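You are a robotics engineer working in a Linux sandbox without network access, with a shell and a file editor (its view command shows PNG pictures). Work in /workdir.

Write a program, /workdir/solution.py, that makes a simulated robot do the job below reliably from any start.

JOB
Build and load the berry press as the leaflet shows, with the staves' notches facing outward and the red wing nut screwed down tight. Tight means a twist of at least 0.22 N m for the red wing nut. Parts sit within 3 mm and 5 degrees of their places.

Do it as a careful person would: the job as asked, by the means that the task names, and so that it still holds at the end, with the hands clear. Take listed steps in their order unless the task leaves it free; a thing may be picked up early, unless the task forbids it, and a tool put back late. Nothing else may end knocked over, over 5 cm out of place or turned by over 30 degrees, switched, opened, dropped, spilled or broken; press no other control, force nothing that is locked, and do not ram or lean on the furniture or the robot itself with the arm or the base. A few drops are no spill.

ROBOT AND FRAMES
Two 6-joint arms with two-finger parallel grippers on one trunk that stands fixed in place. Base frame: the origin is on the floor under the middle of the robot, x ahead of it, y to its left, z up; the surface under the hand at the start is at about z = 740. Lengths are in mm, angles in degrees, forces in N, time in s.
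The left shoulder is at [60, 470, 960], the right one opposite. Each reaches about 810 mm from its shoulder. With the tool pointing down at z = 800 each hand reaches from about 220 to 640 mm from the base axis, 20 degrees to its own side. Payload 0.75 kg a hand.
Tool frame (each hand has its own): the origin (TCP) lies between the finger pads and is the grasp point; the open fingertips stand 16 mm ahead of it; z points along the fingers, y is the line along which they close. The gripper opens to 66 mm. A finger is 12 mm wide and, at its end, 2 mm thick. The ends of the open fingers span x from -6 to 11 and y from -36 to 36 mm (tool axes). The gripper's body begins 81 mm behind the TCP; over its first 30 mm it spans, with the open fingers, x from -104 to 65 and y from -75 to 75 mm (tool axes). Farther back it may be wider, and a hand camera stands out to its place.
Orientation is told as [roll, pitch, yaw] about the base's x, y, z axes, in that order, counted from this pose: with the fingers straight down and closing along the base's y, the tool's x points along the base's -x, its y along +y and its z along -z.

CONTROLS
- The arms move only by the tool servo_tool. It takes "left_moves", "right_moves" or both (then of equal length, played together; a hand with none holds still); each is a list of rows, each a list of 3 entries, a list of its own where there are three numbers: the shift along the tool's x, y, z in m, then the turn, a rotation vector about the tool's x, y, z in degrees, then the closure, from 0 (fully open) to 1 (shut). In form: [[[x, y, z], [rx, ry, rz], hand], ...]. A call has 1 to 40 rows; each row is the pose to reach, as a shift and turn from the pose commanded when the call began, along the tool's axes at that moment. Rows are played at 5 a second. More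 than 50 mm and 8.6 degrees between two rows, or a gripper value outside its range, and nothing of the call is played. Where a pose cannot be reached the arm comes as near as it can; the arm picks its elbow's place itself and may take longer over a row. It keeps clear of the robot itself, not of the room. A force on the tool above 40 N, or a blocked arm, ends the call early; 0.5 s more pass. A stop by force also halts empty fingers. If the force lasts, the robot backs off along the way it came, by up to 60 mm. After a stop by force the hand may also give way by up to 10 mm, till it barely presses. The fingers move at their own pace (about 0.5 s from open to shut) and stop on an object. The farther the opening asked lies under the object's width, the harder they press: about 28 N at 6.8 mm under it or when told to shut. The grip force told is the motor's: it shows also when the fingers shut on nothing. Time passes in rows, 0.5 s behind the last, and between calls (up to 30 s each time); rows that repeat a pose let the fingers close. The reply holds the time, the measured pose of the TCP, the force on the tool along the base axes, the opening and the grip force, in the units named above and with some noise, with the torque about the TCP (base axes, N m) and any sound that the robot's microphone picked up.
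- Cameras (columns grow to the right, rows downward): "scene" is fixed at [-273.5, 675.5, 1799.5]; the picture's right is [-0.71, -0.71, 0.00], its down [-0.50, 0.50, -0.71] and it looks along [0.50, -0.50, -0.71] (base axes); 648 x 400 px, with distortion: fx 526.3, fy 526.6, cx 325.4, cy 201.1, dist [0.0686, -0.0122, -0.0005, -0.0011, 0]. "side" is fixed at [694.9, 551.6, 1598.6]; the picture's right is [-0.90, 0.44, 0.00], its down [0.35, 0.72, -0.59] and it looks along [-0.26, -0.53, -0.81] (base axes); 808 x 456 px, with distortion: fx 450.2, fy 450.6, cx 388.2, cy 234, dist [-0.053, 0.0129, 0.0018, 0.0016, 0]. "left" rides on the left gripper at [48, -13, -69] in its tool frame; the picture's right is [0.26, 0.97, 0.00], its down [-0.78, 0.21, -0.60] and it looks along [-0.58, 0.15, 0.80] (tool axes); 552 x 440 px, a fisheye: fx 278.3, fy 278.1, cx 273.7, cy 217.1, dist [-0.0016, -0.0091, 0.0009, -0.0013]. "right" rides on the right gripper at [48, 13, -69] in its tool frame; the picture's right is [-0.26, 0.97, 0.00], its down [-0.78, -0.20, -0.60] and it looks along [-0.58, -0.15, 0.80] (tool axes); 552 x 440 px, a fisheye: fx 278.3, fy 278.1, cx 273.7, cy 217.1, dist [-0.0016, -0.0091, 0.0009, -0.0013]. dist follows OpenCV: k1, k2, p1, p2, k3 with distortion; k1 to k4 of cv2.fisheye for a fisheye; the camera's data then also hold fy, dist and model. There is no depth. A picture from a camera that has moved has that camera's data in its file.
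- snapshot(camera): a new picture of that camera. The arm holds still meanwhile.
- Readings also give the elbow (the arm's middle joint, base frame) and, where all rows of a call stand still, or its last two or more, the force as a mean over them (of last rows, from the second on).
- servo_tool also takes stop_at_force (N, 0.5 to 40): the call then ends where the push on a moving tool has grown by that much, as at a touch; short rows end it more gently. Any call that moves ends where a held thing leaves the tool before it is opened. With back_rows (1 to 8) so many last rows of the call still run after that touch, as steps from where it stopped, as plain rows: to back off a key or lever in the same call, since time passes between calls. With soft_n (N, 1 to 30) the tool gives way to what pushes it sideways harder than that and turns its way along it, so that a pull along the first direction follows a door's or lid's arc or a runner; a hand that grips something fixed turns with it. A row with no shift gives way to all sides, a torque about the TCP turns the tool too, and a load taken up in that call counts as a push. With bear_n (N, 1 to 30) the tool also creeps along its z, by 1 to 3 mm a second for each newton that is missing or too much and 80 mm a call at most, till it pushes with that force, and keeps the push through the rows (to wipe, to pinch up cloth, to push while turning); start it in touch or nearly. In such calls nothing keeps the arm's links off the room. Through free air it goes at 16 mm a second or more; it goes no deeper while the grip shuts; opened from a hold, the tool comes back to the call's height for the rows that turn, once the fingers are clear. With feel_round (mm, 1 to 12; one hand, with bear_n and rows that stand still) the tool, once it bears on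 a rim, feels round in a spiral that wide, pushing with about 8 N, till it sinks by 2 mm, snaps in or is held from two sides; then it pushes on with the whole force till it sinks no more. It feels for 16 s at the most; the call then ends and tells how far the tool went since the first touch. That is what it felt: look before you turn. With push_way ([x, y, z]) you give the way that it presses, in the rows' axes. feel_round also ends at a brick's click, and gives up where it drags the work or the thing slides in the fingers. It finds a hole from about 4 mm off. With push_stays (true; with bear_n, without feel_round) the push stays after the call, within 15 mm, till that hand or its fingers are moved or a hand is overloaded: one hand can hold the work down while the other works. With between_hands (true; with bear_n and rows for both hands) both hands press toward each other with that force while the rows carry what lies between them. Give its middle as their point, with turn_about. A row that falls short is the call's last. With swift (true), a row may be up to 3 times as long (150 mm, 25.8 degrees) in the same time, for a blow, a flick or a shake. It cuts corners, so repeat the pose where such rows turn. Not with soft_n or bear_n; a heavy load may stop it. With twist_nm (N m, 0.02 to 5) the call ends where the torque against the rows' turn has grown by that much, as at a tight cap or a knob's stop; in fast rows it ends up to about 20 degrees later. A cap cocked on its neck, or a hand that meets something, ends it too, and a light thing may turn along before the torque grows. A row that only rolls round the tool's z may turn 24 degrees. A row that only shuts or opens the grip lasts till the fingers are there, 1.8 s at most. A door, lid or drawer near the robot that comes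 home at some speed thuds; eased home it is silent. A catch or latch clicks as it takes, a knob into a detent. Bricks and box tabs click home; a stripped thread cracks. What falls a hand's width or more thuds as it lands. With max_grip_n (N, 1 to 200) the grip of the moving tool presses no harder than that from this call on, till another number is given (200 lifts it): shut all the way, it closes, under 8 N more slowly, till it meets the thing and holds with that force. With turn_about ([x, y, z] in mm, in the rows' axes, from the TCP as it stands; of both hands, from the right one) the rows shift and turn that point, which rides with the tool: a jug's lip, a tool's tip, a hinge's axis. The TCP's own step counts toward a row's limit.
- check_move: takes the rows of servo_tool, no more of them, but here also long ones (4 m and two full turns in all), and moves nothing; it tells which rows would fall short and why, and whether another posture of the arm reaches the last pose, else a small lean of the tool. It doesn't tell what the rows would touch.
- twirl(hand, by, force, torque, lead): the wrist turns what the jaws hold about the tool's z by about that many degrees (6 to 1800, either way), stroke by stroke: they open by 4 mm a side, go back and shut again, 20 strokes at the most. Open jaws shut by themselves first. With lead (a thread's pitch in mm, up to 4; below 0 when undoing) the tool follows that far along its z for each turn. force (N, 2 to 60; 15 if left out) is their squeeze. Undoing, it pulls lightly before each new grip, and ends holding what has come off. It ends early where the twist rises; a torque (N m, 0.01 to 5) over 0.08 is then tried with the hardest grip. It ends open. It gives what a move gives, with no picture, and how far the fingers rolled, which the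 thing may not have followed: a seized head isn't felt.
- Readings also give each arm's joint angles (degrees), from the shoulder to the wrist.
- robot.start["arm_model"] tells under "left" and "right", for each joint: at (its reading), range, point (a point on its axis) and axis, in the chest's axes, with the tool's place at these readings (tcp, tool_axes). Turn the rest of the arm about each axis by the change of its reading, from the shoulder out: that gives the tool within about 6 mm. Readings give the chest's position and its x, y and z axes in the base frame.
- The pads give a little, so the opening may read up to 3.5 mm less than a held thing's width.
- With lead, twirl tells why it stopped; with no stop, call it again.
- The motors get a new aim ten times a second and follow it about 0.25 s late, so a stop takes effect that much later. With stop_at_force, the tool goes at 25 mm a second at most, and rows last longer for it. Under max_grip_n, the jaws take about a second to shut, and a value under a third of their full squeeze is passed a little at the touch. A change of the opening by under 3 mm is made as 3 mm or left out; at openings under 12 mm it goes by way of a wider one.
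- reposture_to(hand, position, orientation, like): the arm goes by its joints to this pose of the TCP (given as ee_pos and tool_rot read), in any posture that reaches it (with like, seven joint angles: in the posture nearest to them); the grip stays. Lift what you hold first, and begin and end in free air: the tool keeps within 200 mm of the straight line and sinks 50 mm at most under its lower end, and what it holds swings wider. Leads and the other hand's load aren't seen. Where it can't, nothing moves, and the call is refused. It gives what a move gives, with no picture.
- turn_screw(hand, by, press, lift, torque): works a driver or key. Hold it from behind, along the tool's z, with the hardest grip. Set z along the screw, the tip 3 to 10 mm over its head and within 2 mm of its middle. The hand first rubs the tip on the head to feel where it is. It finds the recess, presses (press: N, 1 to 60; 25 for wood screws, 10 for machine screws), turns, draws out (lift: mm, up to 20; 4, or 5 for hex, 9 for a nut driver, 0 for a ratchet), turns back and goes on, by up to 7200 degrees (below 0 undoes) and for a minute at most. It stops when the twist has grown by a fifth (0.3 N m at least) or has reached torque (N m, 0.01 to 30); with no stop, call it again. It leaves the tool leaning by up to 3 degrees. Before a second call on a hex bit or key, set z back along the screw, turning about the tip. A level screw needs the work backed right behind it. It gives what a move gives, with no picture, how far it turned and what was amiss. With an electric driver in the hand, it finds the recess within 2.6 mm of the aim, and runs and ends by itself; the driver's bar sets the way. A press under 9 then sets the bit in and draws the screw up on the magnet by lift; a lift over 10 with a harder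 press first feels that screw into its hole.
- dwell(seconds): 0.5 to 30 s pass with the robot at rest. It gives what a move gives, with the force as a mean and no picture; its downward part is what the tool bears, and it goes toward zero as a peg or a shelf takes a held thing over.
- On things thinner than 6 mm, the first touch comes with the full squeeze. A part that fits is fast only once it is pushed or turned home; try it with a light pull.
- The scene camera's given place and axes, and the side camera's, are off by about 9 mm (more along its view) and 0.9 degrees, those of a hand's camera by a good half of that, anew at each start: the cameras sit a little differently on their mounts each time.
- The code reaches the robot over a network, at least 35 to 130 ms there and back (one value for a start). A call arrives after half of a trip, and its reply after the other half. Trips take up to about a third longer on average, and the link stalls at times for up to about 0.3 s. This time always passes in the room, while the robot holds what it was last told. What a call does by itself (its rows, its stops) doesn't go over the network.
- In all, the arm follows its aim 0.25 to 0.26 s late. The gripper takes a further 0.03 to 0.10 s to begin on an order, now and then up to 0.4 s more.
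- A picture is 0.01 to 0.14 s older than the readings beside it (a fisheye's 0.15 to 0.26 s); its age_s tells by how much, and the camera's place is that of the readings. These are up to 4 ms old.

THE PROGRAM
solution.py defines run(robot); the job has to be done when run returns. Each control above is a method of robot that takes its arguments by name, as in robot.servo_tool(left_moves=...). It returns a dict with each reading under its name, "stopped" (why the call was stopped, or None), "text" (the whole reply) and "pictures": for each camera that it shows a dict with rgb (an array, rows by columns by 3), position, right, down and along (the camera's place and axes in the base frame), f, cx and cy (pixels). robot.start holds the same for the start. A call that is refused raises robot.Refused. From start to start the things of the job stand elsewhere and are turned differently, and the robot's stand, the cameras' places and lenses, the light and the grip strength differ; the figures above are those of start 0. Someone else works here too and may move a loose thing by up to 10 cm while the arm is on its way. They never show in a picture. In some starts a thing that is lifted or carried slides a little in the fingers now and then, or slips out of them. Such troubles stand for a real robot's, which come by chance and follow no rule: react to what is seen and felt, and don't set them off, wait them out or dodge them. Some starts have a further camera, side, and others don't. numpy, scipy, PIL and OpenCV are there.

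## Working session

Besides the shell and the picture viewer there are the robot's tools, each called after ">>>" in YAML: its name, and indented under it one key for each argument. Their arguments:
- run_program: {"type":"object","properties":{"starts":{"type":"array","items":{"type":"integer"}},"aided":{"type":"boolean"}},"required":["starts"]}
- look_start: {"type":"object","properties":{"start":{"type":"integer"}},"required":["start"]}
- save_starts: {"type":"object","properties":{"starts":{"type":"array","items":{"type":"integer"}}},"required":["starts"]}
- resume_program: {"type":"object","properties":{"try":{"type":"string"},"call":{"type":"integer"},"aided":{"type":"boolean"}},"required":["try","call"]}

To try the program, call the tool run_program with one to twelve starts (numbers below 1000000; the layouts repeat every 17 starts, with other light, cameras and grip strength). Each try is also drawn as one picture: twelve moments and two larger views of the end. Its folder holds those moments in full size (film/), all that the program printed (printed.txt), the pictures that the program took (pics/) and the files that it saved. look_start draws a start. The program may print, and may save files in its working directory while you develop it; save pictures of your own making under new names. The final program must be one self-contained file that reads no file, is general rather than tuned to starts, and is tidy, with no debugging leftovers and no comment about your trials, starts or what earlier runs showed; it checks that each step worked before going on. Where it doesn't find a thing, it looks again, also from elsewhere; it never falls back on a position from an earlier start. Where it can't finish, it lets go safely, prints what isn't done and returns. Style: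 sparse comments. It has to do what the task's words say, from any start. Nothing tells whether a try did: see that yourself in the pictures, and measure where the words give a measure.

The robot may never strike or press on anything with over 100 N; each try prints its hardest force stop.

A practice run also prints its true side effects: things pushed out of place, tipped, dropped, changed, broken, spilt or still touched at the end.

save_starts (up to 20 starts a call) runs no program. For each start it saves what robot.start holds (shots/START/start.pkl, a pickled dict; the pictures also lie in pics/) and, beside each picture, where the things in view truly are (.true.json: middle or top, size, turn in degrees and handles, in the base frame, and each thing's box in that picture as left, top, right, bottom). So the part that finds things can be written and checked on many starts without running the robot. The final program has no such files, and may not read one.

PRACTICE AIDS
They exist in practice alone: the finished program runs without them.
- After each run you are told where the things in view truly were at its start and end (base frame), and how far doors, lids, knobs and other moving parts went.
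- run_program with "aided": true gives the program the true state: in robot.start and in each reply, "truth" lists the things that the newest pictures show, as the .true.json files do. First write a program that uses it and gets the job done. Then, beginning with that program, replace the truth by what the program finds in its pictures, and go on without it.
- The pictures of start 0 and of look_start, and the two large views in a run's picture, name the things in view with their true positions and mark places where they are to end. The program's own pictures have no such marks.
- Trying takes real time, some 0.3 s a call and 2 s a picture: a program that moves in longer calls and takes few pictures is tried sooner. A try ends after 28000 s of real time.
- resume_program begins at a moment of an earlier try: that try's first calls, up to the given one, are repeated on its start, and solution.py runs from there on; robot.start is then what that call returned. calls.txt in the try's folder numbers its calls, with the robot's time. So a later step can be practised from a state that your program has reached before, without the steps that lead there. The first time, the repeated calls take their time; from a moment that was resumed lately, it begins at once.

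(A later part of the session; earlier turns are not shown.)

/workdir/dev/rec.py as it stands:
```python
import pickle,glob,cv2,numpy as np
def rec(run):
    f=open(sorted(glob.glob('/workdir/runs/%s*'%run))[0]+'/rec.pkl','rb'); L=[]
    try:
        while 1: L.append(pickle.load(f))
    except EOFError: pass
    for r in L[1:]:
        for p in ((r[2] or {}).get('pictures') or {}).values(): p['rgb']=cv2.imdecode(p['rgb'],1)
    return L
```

```bash
cd /workdir && cat src/60_hands.py src/70_job.py
```

```text
# ---------------------------------------------------------------- handling

SQUEEZE = {BAG: 18}
GENTLE = (7, 3)


class Handler(Planner):
    rack_known = False

    def roomy(self, arm, T):
        return self.relief().room(apply(T, hand_cloud(arm.side, OPEN))) >= 7.5

    def pick(self, thing, arm, grasp, T):
        """Looks at a part from just behind the grasp and takes it; False if it isn't as expected."""
        kind, twist = thing.kind, inv(thing.T) @ T
        hover = T @ grasp.T @ pose(z=-BACK)
        opening = OPEN if abs(wrap(yaw_of(twist), kind.period)) > 1 else grasp.opening
        wide = OPEN if self.roomy(arm, hover) else opening
        if abs(arm.width - wide) > 4:
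            arm.open(wide)
        self.travel(arm, hover)
        if not self.sight(arm, thing) or max(gap(T, thing.T @ twist)) > 9:
            return False
        goal = thing.T @ twist @ grasp.entry
        near = goal @ pose(z=-28)
        arm.closure = 1 - opening / OPEN
        arm.follow(arm.line(goal @ pose(z=-38)) + arm.line(near, goal @ pose(z=-38)))
        arm.settle(near, within=1.2)
        arm.move(goal, GENTLE)
        arm.settle(goal, within=1.8)
        arm.close(SQUEEZE.get(kind, 200))
        log('gripped', arm.width, grasp.width, arm.squeeze, change(goal, arm.tool))  #D
        if kind is STAVE and 12 < arm.width < 15:
            arm.open(17)
            arm.move(shifted(arm.tool, 5 * EZ), GENTLE)
            arm.close(200)
            log('gripped again', arm.width, change(goal, arm.tool))  #D
        if not -4.5 < arm.width - grasp.width < 3.5:
            self.release(arm, opening)
            return False
        arm.held, arm.grip, arm.girth = thing, inv(grasp.T), arm.width
        rise = clearance(thing.seat)
        thing.seat, thing.amiss = None, False
        arm.move(shifted(arm.tool, rise * EZ), GENTLE, rest=0)
        return True

    def sight(self, arm, thing):
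        """Measures a part's pose from near by; False if it isn't there."""
        kind = thing.kind
        mates = [t for t in self.of(kind) if norm(t.T[:3, 3] - thing.T[:3, 3]) < 110 and bool(t.seat) == bool(thing.seat)]
        doubt = (1.5, 1.5, 1, 2, 2, 3) if thing.seat else (1.5, 1.5, 0, 1, 1, 2) if kind is STAVE else (6, 6, 0, 0, 0, 6)
        view, bodies = self.look(arm, {t: doubt for t in mates}, bool(thing.seat), 26)
        if kind is STAVE and not self.rack_known:
            self.rack_known = True
            self.flip_staves()
            flipped = self.look(arm, {t: doubt for t in mates}, False, 26, arm.view(view.pic))[1]
            log('rack', [round(sum(b[t].score for t in mates), 1) for b in (bodies, flipped)])  #D
            if sum(flipped[t].score - bodies[t].score for t in mates) > 0:
                return False
            self.flip_staves()
        good = merit(view, bodies[thing])
        log('sight', kind.name, 'score %.2f merit %.2f' % (bodies[thing].score, good), bodies[thing].d, change(arm.tool, view.tool))  #D
        if bodies[thing].score < 0.35 or good < 0.08:
            self.find(thing)
            return False
        arm.adopt(view)
        thing.T = bodies[thing].T
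        return True

    def flip_staves(self):
        for thing in self.of(STAVE):
            thing.T = thing.T @ pose(yaw=180)

    def aim(self, arm, goal, seat, reach=6):
        """Looks at the held part and its seat; returns the tool pose that puts the one in the other."""
        doubts = {t: (0.7, 0.7, 0.5, 0.7, 0.7, 1) for t in self.things if t.seat and seat and seat.kind not in (BAG, STAVE)}
        view, bodies = self.look(arm, doubts, bool(seat), reach)
        log('aim', 'press %.2f' % bodies['press'].score, change(arm.tool, view.tool), view.spread)  #D
        if seat:
            arm.adopt(view)
            arm.bias = 0.8 * arm.bias + 0.2 * arm.offset
        return goal @ inv(arm.grip)

    def align(self, arm, goal, seat, height):
        """Steadies the held part that high over its goal, by eye; returns the tool pose at the goal."""
        for _ in range(3):
            T = goal @ inv(arm.grip)
            arm.settle(lean_to_reach(arm.side, shifted(T, height * EZ), arm.grip[:3, 3]), arm.grip[:3, 3], 0.7 if seat else 3)
            if not seat:
                break
            T = self.aim(arm, goal, seat)
            d = arm.miss(shifted(T, height * EZ), arm.grip[:3, 3])
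            log('gate', d)  #D
            if norm(d[:2]) < 1.1 and norm(d[3:]) < 2.2:
                break
        return T

    def present(self, arm, goal, seat):
        """Brings the held part to rest just over the mouth of its seat; returns the tool pose under it at the goal's level."""
        depth, start = 2, goal
        if seat:
            frame = self.base @ seat.at
            depth, start, goal = seat.depth, *(frame @ shift @ inv(frame) @ goal for shift in (seat.aside, seat.mouth))
        self.travel(arm, lean_to_reach(arm.side, shifted(start @ inv(arm.grip), (depth + 16) * EZ), arm.grip[:3, 3]))
        T = self.aim(arm, goal, seat, 16)
        over, gate = (lean_to_reach(arm.side, shifted(T, (depth + h) * EZ), arm.grip[:3, 3]) for h in (14, 4))
        arm.follow(arm.line(over) + arm.line(gate, over), GENTLE)
        return self.align(arm, goal, seat, depth + 4)

    @staticmethod
    def sink(arm, T, height):
        """Lowers the held part straight down to that height over its goal; returns the height it has reached."""
        arm.move(shifted(arm.tool, (arm.miss(T, arm.grip[:3, 3])[2] + height) * EZ), CREEP, rest=1)
        log('sunk to', height, arm.miss(T, arm.grip[:3, 3]), arm.force)  #D
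        return -arm.miss(T, arm.grip[:3, 3])[2]

    def lower(self, arm, goal, seat):
        """Takes the held part to its goal; False if it hangs on the way."""
        T, fall = self.present(arm, goal, seat), seat.fall if seat else 0
        if seat and self.sink(arm, T, seat.depth - 10) > seat.depth - 3:
            return False
        if seat and seat.pause:
            if seat.depth > seat.pause + 13 and self.sink(arm, T, seat.pause) > seat.pause + 7:
                return False
            T = self.align(arm, goal, seat, seat.pause)
        return any(self.sink(arm, T, fall - 2) < fall + limit for limit in (1.5, 4.5))

    def put(self, arm, grasp, goal, seat):
        thing = arm.held
        for _ in range(5):
            if self.lower(arm, goal, seat):
                break
            arm.sag = SAG
            arm.move(shifted(arm.tool, (arm.miss(goal @ inv(arm.grip), arm.grip[:3, 3])[2] + (seat.depth if seat else 0) + 10) * EZ), GENTLE)
        else:
            raise Unfinished('the ' + thing.kind.name + ' would not go down')
        thing.T, thing.seat = goal, seat
        self.release(arm, grasp.opening + 2)
        if seat:
            self.inspect(arm, thing)

    def release(self, arm, opening):
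        arm.ease()
        arm.open(opening)
        hover = arm.tool @ pose(z=-BACK)
        arm.move(hover, (10, 3), rest=0)
        if self.roomy(arm, hover):
            arm.open()

    def inspect(self, arm, thing):
        """Measures how a part sits in its seat, and marks it if it has to be set again."""
        view, bodies = self.look(arm, {thing: (2, 2, 3, 3, 3, 3)}, True, 12)
        arm.adopt(view)
        middle, body = pose(*thing.kind.middle), bodies[thing]
        d = change(thing.T @ middle, body.T @ middle)
        log('PLACED', thing.kind.name, 'score %.2f merit %.2f' % (body.score, merit(view, body)), d)  #D
        askew = thing.kind in (BAG, HOOP, BOARD, BLOCK) and abs(d[5]) > 3.5
        thing.T, thing.amiss = body.T, askew or d[2] > 4 or (bool(thing.seat.pause) and norm(d[:2]) > 2.3)

    def recover(self, arm, thing):
        """After a move that was cut short: lifts the hand clear, and finds the part again if it has fallen."""
        dropped = arm.held and arm.width < arm.girth / 2
        log('RECOVER', thing.kind.name, 'held' * bool(arm.held), 'dropped' * bool(dropped), arm.tool[:3, 3], arm.width)  #D
        arm.sync()
        if dropped:
            thing.T, arm.held = pose(*(arm.tool @ arm.grip)[:2, 3], thing.kind.level, yaw_of(arm.tool @ arm.grip)), None
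        elif not arm.held:
            arm.open(max(arm.width, 14))
        arm.move(lean_to_reach(arm.side, shifted(arm.tool, 30 * EZ), np.zeros(3)), GENTLE)
        if dropped:
            arm.move(lean_to_reach(arm.side, shifted(arm.tool, 40 * EZ), np.zeros(3)))
            arm.open()
            self.find(thing)


# ---------------------------------------------------------------- the job

PITCH = 3.0


class Builder(Handler):
    def draw_base(self):
        for _ in range(8):
            side, shift, hindrances = self.better_place()
            log('base at', offset(self.base), 'awkward', self.awkwardness(self.base[:3, 3]), 'shift', side, shift)  #D
            if shift is None:
                return
            if hindrances:
                self.carry(self.clearing(hindrances[0], shift), hindrances[0].kind)
                continue
            arm, T = self.arms[side], self.rim_grasp(side, shift)
            self.travel(arm, T @ pose(z=-60))
            if not self.check_base(arm):
                self.find_base()
                continue
            arm.open(15)
            arm.move(T @ pose(z=-24))
            arm.settle(T @ pose(z=-20), within=1)
            arm.move(T, CREEP)
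            arm.close(200)
            log('rim', change(T, arm.tool))  #D
            self.drag(arm, shift)
            arm.open(13)
            arm.sag = SAG
            arm.move(arm.tool @ pose(z=-70))
            arm.open()
            if not self.place_base(arm):
                self.find_base()

    def drag(self, arm, shift):
        """Draws the base by its rim, keeping the fingers from climbing out."""
        start, moved = arm.tool, np.zeros(3)
        aim = shifted(start, -10 * EZ)
        for _ in range(20):
            if norm(shift - moved) < 5 or arm.width < 2:
                break
            last, aim = aim, shifted(aim, (shift - moved) * min(1, 20 / norm(shift - moved)))
            arm.sag = SAG
            try:
                arm.follow(arm.line(aim, last), (3, 2), rest=0)
                aim = shifted(aim, np.clip(0.5 * (arm.force[2] - 1), -5, 5) * EZ)
            except Slipped:
                aim = shifted(start, change(start, arm.tool)[:3] * [1, 1, 0] - 8 * EZ)
            moved = change(start, arm.tool)[:3] * [1, 1, 0]
            log('drag', change(start, arm.tool), change(arm.tool, aim)[:3], arm.width, arm.force)  #D
        arm.sag = SAG
        arm.follow([joints(arm.side, shifted(start, moved))], CREEP)
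        self.base = shifted(self.base, moved)

    def screw(self, arm, grasp, goal, seat):
        nut = arm.held
        goal = goal @ pose(yaw=wrap(joints(arm.side, goal @ inv(arm.grip))[5] + 155, 360))
        T = self.present(arm, goal, seat)
        self.sink(arm, T, -4)
        self.look(arm, {}, True)
        for k in range(2):
            arm.roll(155, 12)
            log('started', arm.miss(T, np.zeros(3)), arm.force, arm.reply[arm.side + '_wrist_torque'])  #D
        self.look(arm, {}, True)
        nut.T, nut.seat = arm.tool @ arm.grip, seat
        for k in range(40):
            arm.ease()
            arm.open(48)
            arm.move(shifted(arm.tool, 26 * EZ), (10, 3), rest=0)
            arm.roll(-180, 23)
            nut.T = pose(*self.base[:2, 3], nut.T[2, 3], yaw_of(nut.T))
            view, bodies = self.look(arm, {nut: (0.5, 0.5, 3, 1, 1, 6)}, True, 12)
            arm.adopt(view)
            nut.T = bodies[nut].T
            log('nut %.2f' % bodies[nut].score, offset(inv(self.base) @ nut.T), bodies[nut].d)  #D
            goal = min((pose(*self.base[:2, 3], nut.T[2, 3], yaw_of(nut.T) + a) @ grasp.T for a in (0, 180)), key=lambda T: gap(T, arm.tool)[1])
            arm.move(goal, GENTLE)
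            arm.settle(goal, within=2)
            arm.close(200)
            start, tight = arm.tool, False
            try:
                arm.roll(180, 8 if nut.T[2, 3] < 927 else 20, twist_nm=0.3)
            except Slipped:
                tight = True
            turned = wrap(yaw_of(start) - yaw_of(arm.tool) - 150) + 150
            log('stroke', turned, arm.width, change(start, arm.tool)[:3], arm.force, arm.reply[arm.side + '_wrist_torque'])  #D
            nut.T = shifted(nut.T @ pose(yaw=-turned), -PITCH * turned / 360 * EZ)
            if tight:
                break
        self.release(arm, 48)
        self.inspect(arm, nut)

    def carry(self, move, kind):
        if not move:
            raise Unfinished('no way was found to move the ' + kind.name)
        thing, arm, grasp, T, goal, seat = move
        log('move', arm.side, GRASPS[kind].index(grasp), 'lean %.0f' % lean_of(T @ grasp.T @ DOWN), T[:3, 3], goal[:3, 3], bool(seat))  #D
        for _ in range(4):
            try:
                if arm.held or self.pick(thing, arm, grasp, T):
                    (self.screw if seat and kind is NUT else self.put)(arm, grasp, goal, seat)
                return
            except Slipped:
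                self.recover(arm, thing)
                if not arm.held:
                    return
        raise Unfinished('the way with the ' + kind.name + ' is blocked')

    def fill(self, seat, done):
        tries = 0
        for _ in range(14):
            there = [t for t in self.things if t.seat is seat]
            tries += bool(there)
            if there and (not there[0].amiss or tries > 3):
                return
            self.carry(self.plan(there or [t for t in self.of(seat.kind) if t.seat not in done], seat), seat.kind)
        raise Unfinished('the ' + seat.kind.name + ' would not go into its place')

    def build(self):
        for step in (self.survey, self.draw_base):
            if step.__name__ in self.__dict__.setdefault('passed', []): continue  #D
            step()
            self.passed.append(step.__name__); mark(self, step.__name__)  #D
        for kind, seats in SEATS.items():
            seats = sorted(seats, key=lambda s: -norm((self.base @ s.at)[:3, 3] - SHOULDER['left']))
            for k, seat in enumerate(seats):
                self.fill(seat, seats[:k])
                mark(self, kind.name + str(k))  #D


def run(robot):
    builder = Builder(robot)
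    builder = revive(builder)  #D
    try:
        builder.build()
    except Unfinished as reason:
        print('Not finished:', reason)
```

```bash
cd /workdir && cat src/30_view.py src/32_colours.py src/35_fit.py src/37_find.py src/38_calib.py
```

```text
# ---------------------------------------------------------------- pictures

class Lens:
    def __init__(self, pic):
        self.f = np.array([pic['f'], pic.get('fy', pic['f'])])
        self.c = np.array([pic['cx'], pic['cy']])
        self.k = np.asarray(pic.get('dist', np.zeros(5)), float)
        self.fisheye = pic.get('model') == 'fisheye'
        self.size = np.array(pic['rgb'].shape[1::-1])

    def project(self, Q):
        k = self.k
        r = np.hypot(Q[..., 0], Q[..., 1]) + 1e-9
        if self.fisheye:
            a = np.minimum(np.arctan2(r, Q[..., 2]), 1.5)
            m = a * (1 + a ** 2 * (k[0] + a ** 2 * (k[1] + a ** 2 * (k[2] + a ** 2 * k[3]))))
        else:
            a = np.minimum(r / np.maximum(Q[..., 2], 1e-3), 1.5)
            m = a * (1 + a ** 2 * (k[0] + a ** 2 * k[1]))
        return Q[..., :2] * (m / r)[..., None] * self.f + self.c

    def rays(self, uv):
        K = np.array([[self.f[0], 0, self.c[0]], [0, self.f[1], self.c[1]], [0, 0, 1]])
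        undistort = cv2.fisheye.undistortPoints if self.fisheye else cv2.undistortPoints
        xy = undistort(np.asarray(uv, float).reshape(-1, 1, 2), K, self.k).reshape(-1, 2)
        return unit(np.c_[xy, np.ones(len(xy))])

    def inside(self, uv, margin=3):
        ok = (uv > margin).all(-1) & (uv < self.size - 1 - margin).all(-1)
        return ok & (np.linalg.norm((uv - self.c) / self.f, axis=-1) < 1.0) if self.fisheye else ok


def camera_pose(pic):
    T = np.eye(4)
    T[:3, :3] = Rotation.from_matrix(np.array([pic['right'], pic['down'], pic['along']]).T).as_matrix()
    T[:3, 3] = pic['position']
    return T


def sample(image, uv):
    uv = np.asarray(uv, np.float32)
    flat = uv.reshape(-1, 2)
    rows = -(-len(flat) // 1024)
    grid = np.resize(flat, (max(rows, 1), 1024, 2)) if len(flat) else np.zeros((1, 1024, 2), np.float32)
    out = cv2.remap(image, grid, None, cv2.INTER_LINEAR, borderMode=cv2.BORDER_REPLICATE)
    return out.reshape(-1, *image.shape[2:])[:len(flat)].reshape(*uv.shape[:-1], *image.shape[2:])


def above(x, level, soft):
    return np.clip((x - level) / (2 * soft) + 0.5, 0, 1)


def between(x, low, high, soft):
    return above(x, low, soft) - above(x, high, soft)


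# Tones are logarithms, counted from the table's colour.
COLOURS = {
    'green': lambda light, red, blue: above(-red, 0.22, 0.08),
    'dark': lambda light, red, blue: above(-light, 0.5, 0.25),
    'steel': lambda light, red, blue: 0.5 + 0 * light,
    'oak': lambda light, red, blue: above(red, 0.16, 0.05) * above(-blue, 0.1, 0.06),
    'glossy oak': lambda light, red, blue: between(red, 0.13, 0.6, 0.07),
    'tan': lambda light, red, blue: above(red, 0.05, 0.08) * (1 - above(red + blue, 0.42, 0.08)),
    'walnut': lambda light, red, blue: between(red, 0.19, 0.55, 0.05) * between(blue, -0.3, 0.08, 0.05),
    'red': lambda light, red, blue: above(red - blue, 0.4, 0.1) * above(red, 0.55, 0.1),
    'berry': lambda light, red, blue: above(red, 0.08, 0.06) * above(blue - 0.4 * red, 0.03, 0.05),
    'beech': lambda light, red, blue: above(red - blue + np.maximum(0.17 * light, 0.35 * light), 0.085, 0.07) * above(-red, -0.21, 0.04),
    'grey': lambda light, red, blue: above(blue - red, 0.11, 0.05) * between(red, -0.2, 0.08, 0.04),
    'table': lambda light, red, blue: between(red, -0.08, 0.1, 0.02) * between(blue, -0.18, 0.11, 0.02) * above(light, -0.9, 0.1),
    'paper': lambda light, red, blue: above(blue - red, 0.16, 0.04) * above(light, -0.5, 0.1),
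}


class View:
    """A picture, with its camera's mount on the tool and the tool's estimated pose."""

    def __init__(self, pic, tool, mount, white=np.zeros(3), own=()):
        self.pic, self.lens = pic, Lens(pic)
        self.tool, self.mount, self.own = tool, mount, list(own)
        logs = np.log(cv2.GaussianBlur(pic['rgb'].astype(np.float32), (0, 0), 0.6) + 10) - np.float32(white)
        r, g, b = np.moveaxis(logs, 2, 0)
        self.tones = np.dstack([(r + g + b) / 3, r - g, b - g])
        self.masks = {}

    @property
    def camera(self):
        return self.tool @ self.mount

    def project(self, P):
        return self.lens.project(apply(inv(self.camera), P))

    def on_level(self, uv, z):
        D = self.lens.rays(uv) @ self.camera[:3, :3].T
        eye = self.camera[:3, 3]
        return eye + D * ((z - eye[2]) / np.minimum(D[:, 2], -1e-3))[:, None]

    def mask(self, colour):
        if colour not in self.masks:
            self.masks[colour] = COLOURS[colour](*np.moveaxis(self.tones, 2, 0)).astype(np.float32)
        return self.masks[colour]

    def clear(self):
        """1 where the picture shows neither the lens's rim nor the hand."""
        if 'clear' not in self.masks:
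            mask = self.lens.inside(np.dstack(np.meshgrid(*map(np.arange, self.lens.size))), 0).astype(np.float32)
            for shape, T, _ in solids(self, []):
                for corners in shape.cover.corners:
                    P = (corners + (corners[:, None] - corners) * np.linspace(0, 1, 6)[:, None, None, None]).reshape(-1, 3)
                    cv2.fillConvexPoly(mask, cv2.convexHull(self.project(apply(T, P)).astype(np.int32)), 0)
            self.masks['clear'] = mask
        return self.masks['clear']


class Body:
    """Shapes whose common pose a fit may change by about sigma, along and about the axes of a pivot."""

    def __init__(self, parts, T, sigma=0.0, held=False, pivot=None, seen=1.0):
        self.parts = [(parts, np.eye(4))] if isinstance(parts, Shape) else parts
        self.held, self.seen, self.prior = held, seen, T
        self.pivot = pivot if pivot is not None else np.eye(4) if held else pose(*T[:3, 3], yaw_of(T))
        self.sigma = np.maximum(np.broadcast_to(sigma, 6), 1e-3)
        self.d = np.zeros(6)
        self.score, self.count, self.spread = 0.0, 0, self.sigma

    @property
    def T(self):
        return self.pivot @ motion(self.d) @ inv(self.pivot) @ self.prior

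    def placed(self, view):
        return view.tool @ self.T if self.held else self.T


def solids(view, bodies):
    return [(shape, body.placed(view) @ at, body.seen) for body in bodies + view.own for shape, at in body.parts]


def covered(eye, P, things):
    hidden = np.zeros(len(P), bool)
    for shape, T, seen in things:
        M = inv(T)
        hidden[~hidden] = (shape if seen else shape.cover).hides(apply(M, eye), apply(M, P[~hidden]))
    return hidden


class Trace:
    """The edge points of one shape that a view shows, and the steps in the picture near them."""

    def __init__(self, view, shape, T, things, cropped=True):
        eye = view.camera[:3, 3]
        E = shape.outline(apply(inv(T), eye))
        E[:, :9] = np.c_[apply(T, E[:, :3]), E[:, 3:6] @ T[:3, :3].T, E[:, 6:9] @ T[:3, :3].T]
        E = E[view.lens.inside(view.project(E[:, :3]))] if cropped else E[np.abs(E[:, 6:9]).sum(1) > 0]
        E = E[~covered(eye, E[:, :3], things)]
        self.colour, self.P, self.uv = shape.colour, E[:, :3], view.project(E[:, :3])
        along = view.project(self.P + 0.1 * E[:, 3:6]) - self.uv
        self.normal = unit(along) @ [[0, 1], [-1, 0]]
        self.normal[((view.project(self.P + 0.1 * E[:, 6:9]) - self.uv) * self.normal).sum(1) < 0] *= -1
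        self.weight = E[:, 9] * np.minimum(1, np.linalg.norm(along, axis=1) / 0.07)
        self.rim = np.abs(E[:, 6:9]).sum(1) > 0
        if self.rim.any():
            beyond = eye + 1500 * view.lens.rays((self.uv + 2.5 * self.normal)[self.rim]) @ view.camera[:3, :3].T
            self.rim[self.rim] = ~covered(eye, beyond, [t for t in things if t[0].colour == shape.colour])

    def search(self, view, reach):
        s = np.arange(-reach - 4, reach + 5.0)
        line = self.uv[:, None] + s[:, None] * self.normal[:, None]
        side = (self.normal @ [[0, 1], [-1, 0]])[:, None] * 1.2
        tones = sum(sample(view.tones, line + k * side) for k in (-1, 0, 1)) / 3
        step = np.linalg.norm((tones[:, 2:] - tones[:, :-2]) * [1.0, 1.5, 1.5], axis=2)
        a, b, c = step[:, 2:-4], step[:, 3:-3], step[:, 4:-2]
        self.place = s[4:-4] + np.clip(0.5 * (a - c) / np.minimum(a - 2 * b + c, -1e-6), -0.5, 0.5)
        self.strength = np.where((b >= a) & (b > c) & (b > 0.025), b ** 2 / (b ** 2 + 0.07 ** 2), 0)
        m = sample(view.mask(self.colour), line)
        inner, outer = (m[:, 1:-7] + m[:, 2:-6]) / 2, (m[:, 6:-2] + m[:, 7:-1]) / 2
        self.strength *= np.where(self.rim[:, None], (0.02 + inner) * (1 - 0.9 * outer), 0.4 * (0.05 + inner * outer))
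        self.strength *= view.lens.inside(line[:, 4:-4], 2)

    def pull(self, view, X, width):
        """How far off the nearby steps lie, how well they match, and how that changes with each point."""
        now = view.project(X)
        miss = self.place - ((now - self.uv) * self.normal).sum(1)[:, None]
        like = self.strength * np.exp(-0.5 * (miss / width) ** 2)
        total = like.sum(1)
        grad = np.stack([((view.project(X + 0.1 * e) - now) * self.normal).sum(1) for e in np.eye(3)], 1) / 0.1
        return (like * miss).sum(1) / (total + 1e-9), total, grad


def fit(view, bodies, tool_sigma=0.0, reach=10, finest=0.8):
    """Moves the bodies and the view's tool pose till the bodies' edges lie on the picture's."""
    hand = Body([], view.tool, tool_sigma, pivot=pose(*view.tool[:3, 3]))
    watched = [b for b in bodies if b.seen]
    free = [hand] + [b for b in watched if b.sigma.max() > 0.01]
    stiffness = np.concatenate([b.sigma ** -2.0 for b in free])
    width = reach / 2
    while True:
        things, traces = solids(view, bodies), []
        for b in watched:
            for shape, at in b.parts:
                trace = Trace(view, shape, b.placed(view) @ at, things)
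                trace.search(view, int(2.5 * width) + 1)
                traces.append((b, trace, apply(inv(b.placed(view)), trace.P)))
        for w in np.maximum(width * np.array([1, 1, 0.8, 0.65, 0.55]), finest):
            H, g = np.diag(stiffness), -stiffness * np.concatenate([b.d for b in free])
            for b in watched:
                b.count = b.matched = 1e-9
            for b, trace, P in traces:
                X = apply(b.placed(view), P)
                miss, total, grad = trace.pull(view, X, w)
                weight = trace.weight * np.where(trace.rim, 1, min(1, (1.5 / w) ** 2))
                trust = weight * total / (total + 0.08)
                b.count, b.matched = b.count + weight.sum(), b.matched + trust.sum()
                trust *= b.seen * np.minimum(1, 0.25 + total) / (4 * min(w, 2.5) ** 2)
                J = np.zeros((len(X), len(g)))
                for i, f in enumerate(free):
                    if f is b or (f is hand and not b.held):
                        G = view.tool @ f.pivot if f.held else f.pivot
                        arm = np.radians(np.cross(X - apply(G, f.d[:3]), grad))
                        J[:, 6 * i:6 * i + 6] = np.c_[grad @ G[:3, :3], arm @ G[:3, :3]] * (1 if f is b else -1)
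                H += J.T @ (J * trust[:, None])
                g += J.T @ (trust * miss)
            for b, step in zip(free, np.linalg.solve(H, g).reshape(-1, 6)):
                b.d = b.d + step
            view.tool = hand.T
        if width <= finest:
            break
        width = max(width * 0.5, finest)
    for b in watched:
        b.score = b.matched / (b.count + 1)
    for b, spread in zip(free, np.sqrt(np.diag(np.linalg.inv(H))).reshape(-1, 6)):
        b.spread = spread
    view.spread, view.knowledge = hand.spread, np.linalg.inv(np.linalg.inv(H)[:6, :6]) - np.diag(stiffness[:6])


def hunt(view, parts, starts, reach):
    """For each start pose, the nearby level shift at which the outline best fences in the parts' colour."""
    colour = parts[0][0].colour
    blur = max(1.0, reach / 12)
    mask = cv2.GaussianBlur(view.mask(colour), (0, 0), blur)
    clear = view.clear()
    grid = np.stack(np.meshgrid(*[np.linspace(-reach, reach, 13)] * 2), -1).reshape(-1, 1, 2)
    found = []
    for T in starts:
        things = [(shape, T @ at, 1) for shape, at in parts]
        traces = [Trace(view, shape, at, things, False) for shape, at, _ in things]
        uv, normal = (np.vstack([getattr(t, name)[t.rim] for t in traces]) for name in ('uv', 'normal'))
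        if len(uv) < 8:
            continue
        every = len(uv) // 120 + 1
        uv, normal = uv[::every] + grid, normal[::every] * 1.8 * blur
        match = ((sample(mask, uv - normal) - sample(mask, uv + normal)) * sample(clear, uv)).mean(1)
        middle = apply(T, parts[0][0].ball()[0])
        moved = view.on_level(view.project(middle) + grid[match.argmax()], middle[2])[0]
        found.append((match.max(), shifted(T, moved - middle)))
    return sorted(found, key=lambda f: -f[0])


def swing(view, body, steps):
    """Starts a body at that one of a grid of motions at which its outline best fences in its colour."""
    shape, frame = body.parts[0][0], view.tool @ body.pivot if body.held else body.pivot
    trace = Trace(view, shape, body.placed(view), solids(view, [body]))
    if trace.rim.sum() < 8:
        return
    every = np.flatnonzero(trace.rim)[::trace.rim.sum() // 150 + 1]
    P, normal, weight = apply(inv(frame), trace.P[every]), trace.normal[every], trace.weight[every]
    mask, D = cv2.GaussianBlur(view.mask(shape.colour), (0, 0), 1.5), np.array(list(product(*steps)), float)
    turns = Rotation.from_rotvec(D[:, 3:], degrees=True).as_matrix()
    uv = view.project(apply(frame, P @ turns.transpose(0, 2, 1) + D[:, None, :3]))
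    match = (sample(mask, uv - 2.5 * normal) - sample(mask, uv + 2.5 * normal)) @ weight / weight.sum()
    body.d = D[np.argmax(match - 0.01 * np.linalg.norm(D / body.sigma, axis=1))]


def span(reach, step):
    return np.arange(-reach, reach + step / 2, step)


def blobs(view, colour, level, least):
    """Where the patches of a colour lie at that level, and their areas in square millimetres."""
    mask = cv2.morphologyEx((view.mask(colour) * view.clear() > 0.5).astype(np.uint8), cv2.MORPH_OPEN, np.ones((3, 3)))
    _, _, stats, middles = cv2.connectedComponentsWithStats(mask)
    found = []
    for pixels, uv in zip(stats[1:, cv2.CC_STAT_AREA], middles[1:]):
        p = view.on_level(uv, level)[0]
        scale = norm(p - view.camera[:3, 3]) / view.lens.f[0]
        if pixels * scale ** 2 > least and pixels > 40 and 120 < p[0] < 800 and abs(p[1]) < 750:
            found.append((p, pixels * scale ** 2, scale))
    return found


def merit(view, body):
    """How well a fitted body matches: its edges, the colour they fence in, and how much of it is in view."""
    things, eye = solids(view, [body]), view.camera[:3, 3]
    steps, shown = [[0]], []
    for shape, T, _ in things[:len(body.parts)]:
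        trace, mask = Trace(view, shape, T, things), view.mask(shape.colour)
        steps.append((sample(mask, trace.uv - 3 * trace.normal) - sample(mask, trace.uv + 3 * trace.normal))[trace.rim])
        uv = view.project(apply(T, shape.skin(6)))
        shown.append((sample(view.clear(), uv) * view.lens.inside(uv)).mean())
    return body.score * np.concatenate(steps).mean() * np.mean(shown)


def spot(view, kind, near=None, within=0.0):
    """Bodies of a kind that the view shows upright on their level, the best first."""
    tool, found = view.tool, []
    for p, area, scale in blobs(view, kind.shape.colour, kind.level + kind.middle[2], 0.35 * kind.radius ** 2):
        if area > 12 * kind.radius ** 2 or scale > 2.0 or (near is not None and norm((p - near)[:2]) > within):
            continue
        starts = [pose(p[0], p[1], kind.level, yaw) for yaw in range(0, kind.period, 15)]
        tried = []
        for match, T in hunt(view, kind.parts, starts, min(0.8 * kind.radius, 50) / scale):
            if match < 0.12 or len(tried) == 3:
                break
            if all(abs(wrap(yaw_of(T) - yaw_of(S), kind.period)) > 35 for S in tried):
                tried.append(T)
                T = hunt(view, kind.parts, [T @ pose(yaw=a) for a in (-6, 0, 6)], 12)[0][1]
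                body = Body(kind.parts, T, (8, 8, 0, 0, 0, 10))
                fit(view, [body], (0, 0, 3, 0.3, 0.3, 0), reach=int(3 + 6 / scale))
                body.merit = merit(view, body) + max(0, body.score - 0.55)
                view.tool = tool
                found.append(body)
    return sorted(found, key=lambda b: -b.merit)


def floor_plan(views):
    """How near the table's front edge lies, and points of the table where the leaflet or a wall stands."""
    P = np.stack(np.meshgrid(np.arange(120, 900, 6.0), np.arange(-800, 800, 6.0), TABLE), -1)[:, :, 0]
    wood, paper = np.zeros((2, *P.shape[:2]))
    for view in views:
        uv = view.project(P)
        sees = sample(view.clear(), uv) * view.lens.inside(uv) * (np.linalg.norm(P - view.camera[:3, 3], axis=2) < 750)
        wood += sees * sample(view.mask('table'), uv)
        paper += sees * sample(view.mask('paper'), uv)
    bare = cv2.morphologyEx((wood > 0.7).astype(np.uint8), cv2.MORPH_OPEN, np.ones((5, 5)))
    front = np.median(P[0, bare.argmax(1), 0][np.abs(P[:, 0, 1]) < 250]) + 20
    _, labels, stats, _ = cv2.connectedComponentsWithStats(((paper > np.maximum(wood, 0.7)) & (P[..., 0] > 560)).astype(np.uint8))
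    walls = ((labels > 0) & (stats[labels, cv2.CC_STAT_AREA] > 300)).astype(np.uint8)
    return front, P[cv2.morphologyEx(walls, cv2.MORPH_CLOSE, np.ones((9, 9))) > 0]


def sight_base(view, tool_sigma, facing=None):
    """The best match of the base in a view, as (merit, pose), or None; the view's tool pose is left as it was."""
    tool, best = view.tool, None
    yaws, turns = (range(0, 120, 12), (0, 120, 240)) if facing is None else ([facing], [0])
    for p, _, scale in blobs(view, 'green', TABLE + FLOOR, 7000):
        found = hunt(view, PRESS[:1], [pose(p[0], p[1], TABLE, yaw) for yaw in yaws], 40 / scale)
        found = found and hunt(view, PRESS[:1], [found[0][1] @ pose(yaw=yaw) for yaw in span(12, 4)], 12 / scale)
        for yaw in turns if found and found[0][0] > 0.1 else ():
            body = Body(PRESS, found[0][1] @ pose(yaw=yaw), (12, 12, 0, 0, 0, 3))
            fit(view, [body], tool_sigma, reach=16)
            view.tool = tool
            if body.score > 0.55 and (best is None or body.score > best[1].score):
                best = (found[0][0] * body.score, body)
    return best and (best[0], best[1].T)


def calibrate(views):
    """The base's pose and both arms' joint offsets that agree with the survey's pictures."""
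    loose = (10, 10, 10, 2.5, 2.5, 2.5)
    sightings = [(view, *found) for view in views for found in [sight_base(view, loose)] if found]
    if not sightings:
        return None, None

    def backing(T):
        return [(view, merit, S) for view, merit, S in sightings
                if norm(S[:3, 3] - T[:3, 3]) < 120 and abs(wrap(yaw_of(S) - yaw_of(T))) < 17]
    sightings = max((backing(T) for _, _, T in sightings), key=lambda group: sum(merit for _, merit, _ in group))
    seen = []
    for view, _, T in sightings:
        fit(view, [Body(PRESS, T)], loose, reach=12)
        scatter = np.linalg.inv(view.knowledge) + np.diag([2, 2, 2, 0.4, 0.4, 0.4]) ** 2
        seen.append((view, inv(T) @ view.tool, np.linalg.cholesky(np.linalg.inv(scatter)).T))

    def unpack(x):
        return pose(x[0], x[1], TABLE, x[2]), dict(zip(SHOULDER, x[3:].reshape(2, 6)))

    def misses(x):
        base, offsets = unpack(x)
        return np.concatenate([weight @ change(forward(view.side, view.q + offsets[view.side]), base @ tool)
                               for view, tool, weight in seen] + [x[3:] / 2])
    T = sightings[0][2]
    return unpack(least_squares(misses, np.r_[T[:2, 3], yaw_of(T), np.zeros(12)], loss='soft_l1', f_scale=2).x)
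```

```bash
cd /workdir && cat dev/harness.py dev/replay.py dev/plantest.py dev/ed.py lg; ls start0 start0/pics; ls runs | tail -30
```

```text
# ---------------------------------------------------------------- dev harness
import pickle as _pk, time as _time, os as _os, traceback as _tb, sys as _sys
np.set_printoptions(precision=1, suppress=True, linewidth=200)
RESUME = None
_S = dict(calls=0, pics=0, t0=_time.time(), log=None, rec=None, clock=0, shows=0)
def log(*a):
    if _S['log'] is None: _S['log'] = open('log.txt', 'w')
    print('[%d %.0f]' % (_S['calls'], _S['clock']), *['%.2f' % x if isinstance(x, (float, np.floating)) else x for x in a], file=_S['log'], flush=True)
def show(view, bodies):
    _os.makedirs('ov', exist_ok=True); B = list(bodies.values()); th = solids(view, B)
    a = (255 * (view.pic['rgb'][:, :, ::-1] / 255.) ** .7).astype(np.uint8); a = cv2.resize(a, None, fx=2, fy=2, interpolation=cv2.INTER_CUBIC)
    for b in B:
        for s, at in b.parts if b.seen else ():
            t = Trace(view, s, b.placed(view) @ at, th)
            for u, r in zip(t.uv, t.rim): cv2.circle(a, tuple((((u + .5) * 2 - .5) * 16).astype(int).tolist()), 14, (0, 255, 255) if b.held else (0, 0, 255) if r else (255, 0, 255), -1, cv2.LINE_AA, 4)
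    _S['shows'] += 1; cv2.imwrite('ov/%03d_%d.jpg' % (_S['calls'], _S['shows']), a[::-1, ::-1], [1, 85])
class _Pk(_pk.Pickler):
    def persistent_id(s, o):
        if isinstance(o, _Rec): return ('robot',)
        if isinstance(o, Kind): return ('kind', [k for k, v in globals().items() if v is o][0])
        if isinstance(o, Seat): return ('seat', list(SEATS).index(o.kind), SEATS[o.kind].index(o))
    def reducer_override(s, o):
        if type(o) in (Arm, Thing): return (dict, (), None, None, iter([('__cls', type(o).__name__)] + list(o.__dict__.items())))
        return NotImplemented
def mark(b, name):
    _os.makedirs('ck', exist_ok=True); log('MARK', name, 'real %.0f' % (_time.time() - _S['t0']))
    _Pk(open('ck/%d.pkl' % _S['calls'], 'wb')).dump(b.__dict__)
def revive(b):
    _S['b'] = b
    if not RESUME: return b
    class U(_pk.Unpickler):
        def persistent_load(s, p): return b.arms['left'].robot if p[0] == 'robot' else globals()[p[1]] if p[0] == 'kind' else SEATS[list(SEATS)[p[1]]][p[2]]
    memo = {}
    def back(o):
        if id(o) in memo: return memo[id(o)]
        if isinstance(o, dict) and '__cls' in o:
            x = memo[id(o)] = object.__new__(globals()[o['__cls']]); x.__dict__.update({k: back(v) if k != 'reply' else v for k, v in o.items() if k != '__cls'}); return x
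        if isinstance(o, dict): return {k: back(v) for k, v in o.items()}
        return [back(v) for v in o] if isinstance(o, list) else o
    d = U(open(RESUME, 'rb')).load(); b.__dict__.update(back(d)); _S['calls'] = int(RESUME.split('/')[-1][:-4]); return b
class _Rec:
    def __init__(s, r): s.r, s.start, s.Refused = r, r.start, r.Refused; s.f = open('rec.pkl', 'wb'); _pk.dump({k: v for k, v in r.start.items() if k != 'pictures'}, s.f)
    def __getattr__(s, name):
        def call(**kw):
            try: out = getattr(s.r, name)(**kw)
            except s.Refused as e: log('REFUSED', name, e); _pk.dump((name, kw, None), s.f); raise
            _S['calls'] += 1; _S['clock'] = out.get('clock', _S['clock'])
            keep = dict(out)
            if out.get('pictures'): keep['pictures'] = {k: dict(p, rgb=cv2.imencode('.png', p['rgb'])[1]) for k, p in out['pictures'].items()}
            keep['call'] = _S['calls']; _pk.dump((name, kw, keep), s.f); s.f.flush()
            if name == 'snapshot' and _S.get('b'): _os.makedirs('ck', exist_ok=True); _Pk(open('ck/%d.pkl' % _S['calls'], 'wb')).dump(_S['b'].__dict__)
            if 'sound' in out['text'].lower() or 'hear' in out['text'].lower(): log('SOUND', [l for l in out['text'].split('\n') if 'sound' in l.lower() or 'hear' in l.lower()])
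            return out
        return call
_run = run
def run(robot):
    try: _run(_Rec(robot))
    except Exception: log(_tb.format_exc()); print(_tb.format_exc().split('\n')[-2][:100])
    log('END real %.0f' % (_time.time() - _S['t0']))
"""state(run,call) -> builder at that checkpoint, whose arms' picture() gives the recorded one"""
from tools import *
from rec import rec as _rec
import functools,time
use(globals()); exec(open('/workdir/dev/harness.py').read())
def log(*a): print(*['%.2f'%x if isinstance(x,(float,np.floating)) else x for x in a])
SHOWN=[]
def overlay(view,bodies,s=2,label=''):
    B=list(bodies.values()) if isinstance(bodies,dict) else bodies; th=solids(view,B); G=[]
    for b in B:
        for sh,at in b.parts if b.seen else ():
            t=Trace(view,sh,b.placed(view)@at,th); G+=[(t.uv[t.rim],(0,255,255) if b.held else (0,0,255)),(t.uv[~t.rim],(255,255,0) if b.held else (255,0,255))]
    return draw(view.pic['rgb'],G,s=s,label=label)
def show(view,bodies): SHOWN.append((view,bodies))
def out(L,cols=2,crop=None,s=1):
    if os.path.exists('/workdir/tmp/a.png'): os.remove('/workdir/tmp/a.png')
    if crop: L=[a[crop[1]:crop[3],crop[0]:crop[2]] for a in L]
    grid([cv2.resize(a,None,fx=s,fy=s,interpolation=cv2.INTER_AREA) for a in L],cols)
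@functools.lru_cache(3)
def calls(run): return {r[2]['call']:r for r in _rec(run)[1:] if r[2]}
class Fake(_Rec):
    start=pickle.load(open('/workdir/shots/0/start.pkl','rb'))
    def __init__(s,run,call): s.run,s.call=run,call
    def snapshot(s,camera): return calls(s.run)[s.call][2]
def state(run,call):
    global RESUME
    RESUME=sorted(glob.glob('/workdir/runs/%s*'%run))[0]+'/ck/%d.pkl'%call
    b=revive(Builder(Fake(run,call)))
    try: b.arm=b.arms[calls(run)[call][1]['camera']]
    except KeyError: pass
    return b
"""plantest.py [v] layouts...  dry planner; scenes cached in tmp/scenes"""
import data
from replay import *
import replay,time
VERB=len(sys.argv)>2 and sys.argv[1]=='v'
if not VERB: replay.log=lambda *a:0
def keep(b,n):
    os.makedirs('/workdir/tmp/scenes',exist_ok=True); name=lambda k:[n for n,v in globals().items() if v is k][0]
    pickle.dump((b.base,b.front,b.walls,[(name(t.kind),t.T) for t in b.things],[(name(t.kind),t.T) for t in b.fixtures]),open('/workdir/tmp/scenes/%d.pkl'%n,'wb'))
def scene(n):
    b=Builder(Fake); f='/workdir/tmp/scenes/%d.pkl'%n
    if not os.path.exists(f):
        V,B,Bt=data.calviews(n); b.base=B; b.front,b.walls=floor_plan(V)
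        for k in (HOOP, STAVE, BAG, NUT, PLATE, BLOCK, BOARD): b.gather(V,k)
        keep(b,n)
    b.base,b.front,b.walls,th,fx=pickle.load(open(f,'rb')); b.things,b.fixtures=[[Thing(globals()[k],T) for k,T in L] for L in (th,fx)]
    return b
def dry(b,n):
    t0=time.time(); a=b.awkwardness(b.base[:3,3]); cl=[]
    for _ in range(6):
        side,s,h=b.better_place()
        if s is None: break
        if h: m=b.clearing(h[0],s); cl.append(h[0].kind.name); h[0].T=m[4]
        else: b.base=shifted(b.base,s); cl.append('%s%d'%(side[0],norm(s)))
    o=['%d %s awk %.1f>%.1f D %d/%d'%(n,cl,a,b.awkwardness(b.base[:3,3]),*[norm((b.base[:3,3]-x)[:2]) for x in SHOULDER.values()])]
    for kind,seats in SEATS.items():
        seats = sorted(seats, key=lambda s: -norm((b.base @ s.at)[:3, 3] - SHOULDER['left'])); o.append('|'+kind.name[-5:])
        for k,seat in enumerate(seats):
            for _ in range(4):
                if any(t.seat is seat for t in b.things): break
                th=[t for t in b.of(kind) if t.seat not in seats[:k]]
                m=th and b.plan(th,seat)
                if not m: o.append('FAIL'); break
                thing,arm,g,T,goal,there=m; thing.T,thing.seat=goal,there
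                o.append('%s%d%s%s'%(arm.side[0],lean_of(T@g.T@DOWN)+.5,'T' if kind is STAVE and g.cost else '','' if there is seat else '>'))
    print(*o,'%.0fs'%(time.time()-t0),flush=True)
if __name__=='__main__':
  for n in map(int,sys.argv[1+VERB:]): dry(scene(n),n)
def edit(p,*pairs):
    p='/workdir/'+p; s=open(p).read()
    for a,b in pairs:
        assert s.count(a)==1,(p,s.count(a),a); s=s.replace(a,b)
    open(p,'w').write(s)
def between(p,a,b,new):
    p='/workdir/'+p; s=open(p).read(); i=s.index(a); j=s.index(b,i+1) if b else len(s); open(p,'w').write(s[:i]+new+s[j:])
#!/bin/bash
# lg RUN [pattern] : compact log
f=$(ls -d /workdir/runs/$1* | head -1)/log.txt
grep -v '^left_\|^rig\|^  ' $f | grep -E "${2:-.}" | sed -E 's/ +/ /g; s/\[ /[/g; s/ \]/]/g; s/-0\.([] ])/0\1/g; s/\.([] ])/\1/g' | cut -c1-${W:-150}
start0:
pics

start0/pics:
000_left.json
000_left.png
000_right.json
000_right.png
000_scene.json
000_scene.png
000_side.json
000_side.png
011_start0
011_start1
011_start2
011_start3
011_start4
011_start5
011_start6
011_start7
011_start8
012_start0
013_start0
014_start0
015_start0
016_start0
017_start0
017_start5
017_start6
018_start0
018_start10
018_start11
018_start12
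018_start13
018_start14
018_start15
018_start16
018_start9
019_start0
019_start16
019_start7
020_start7
```

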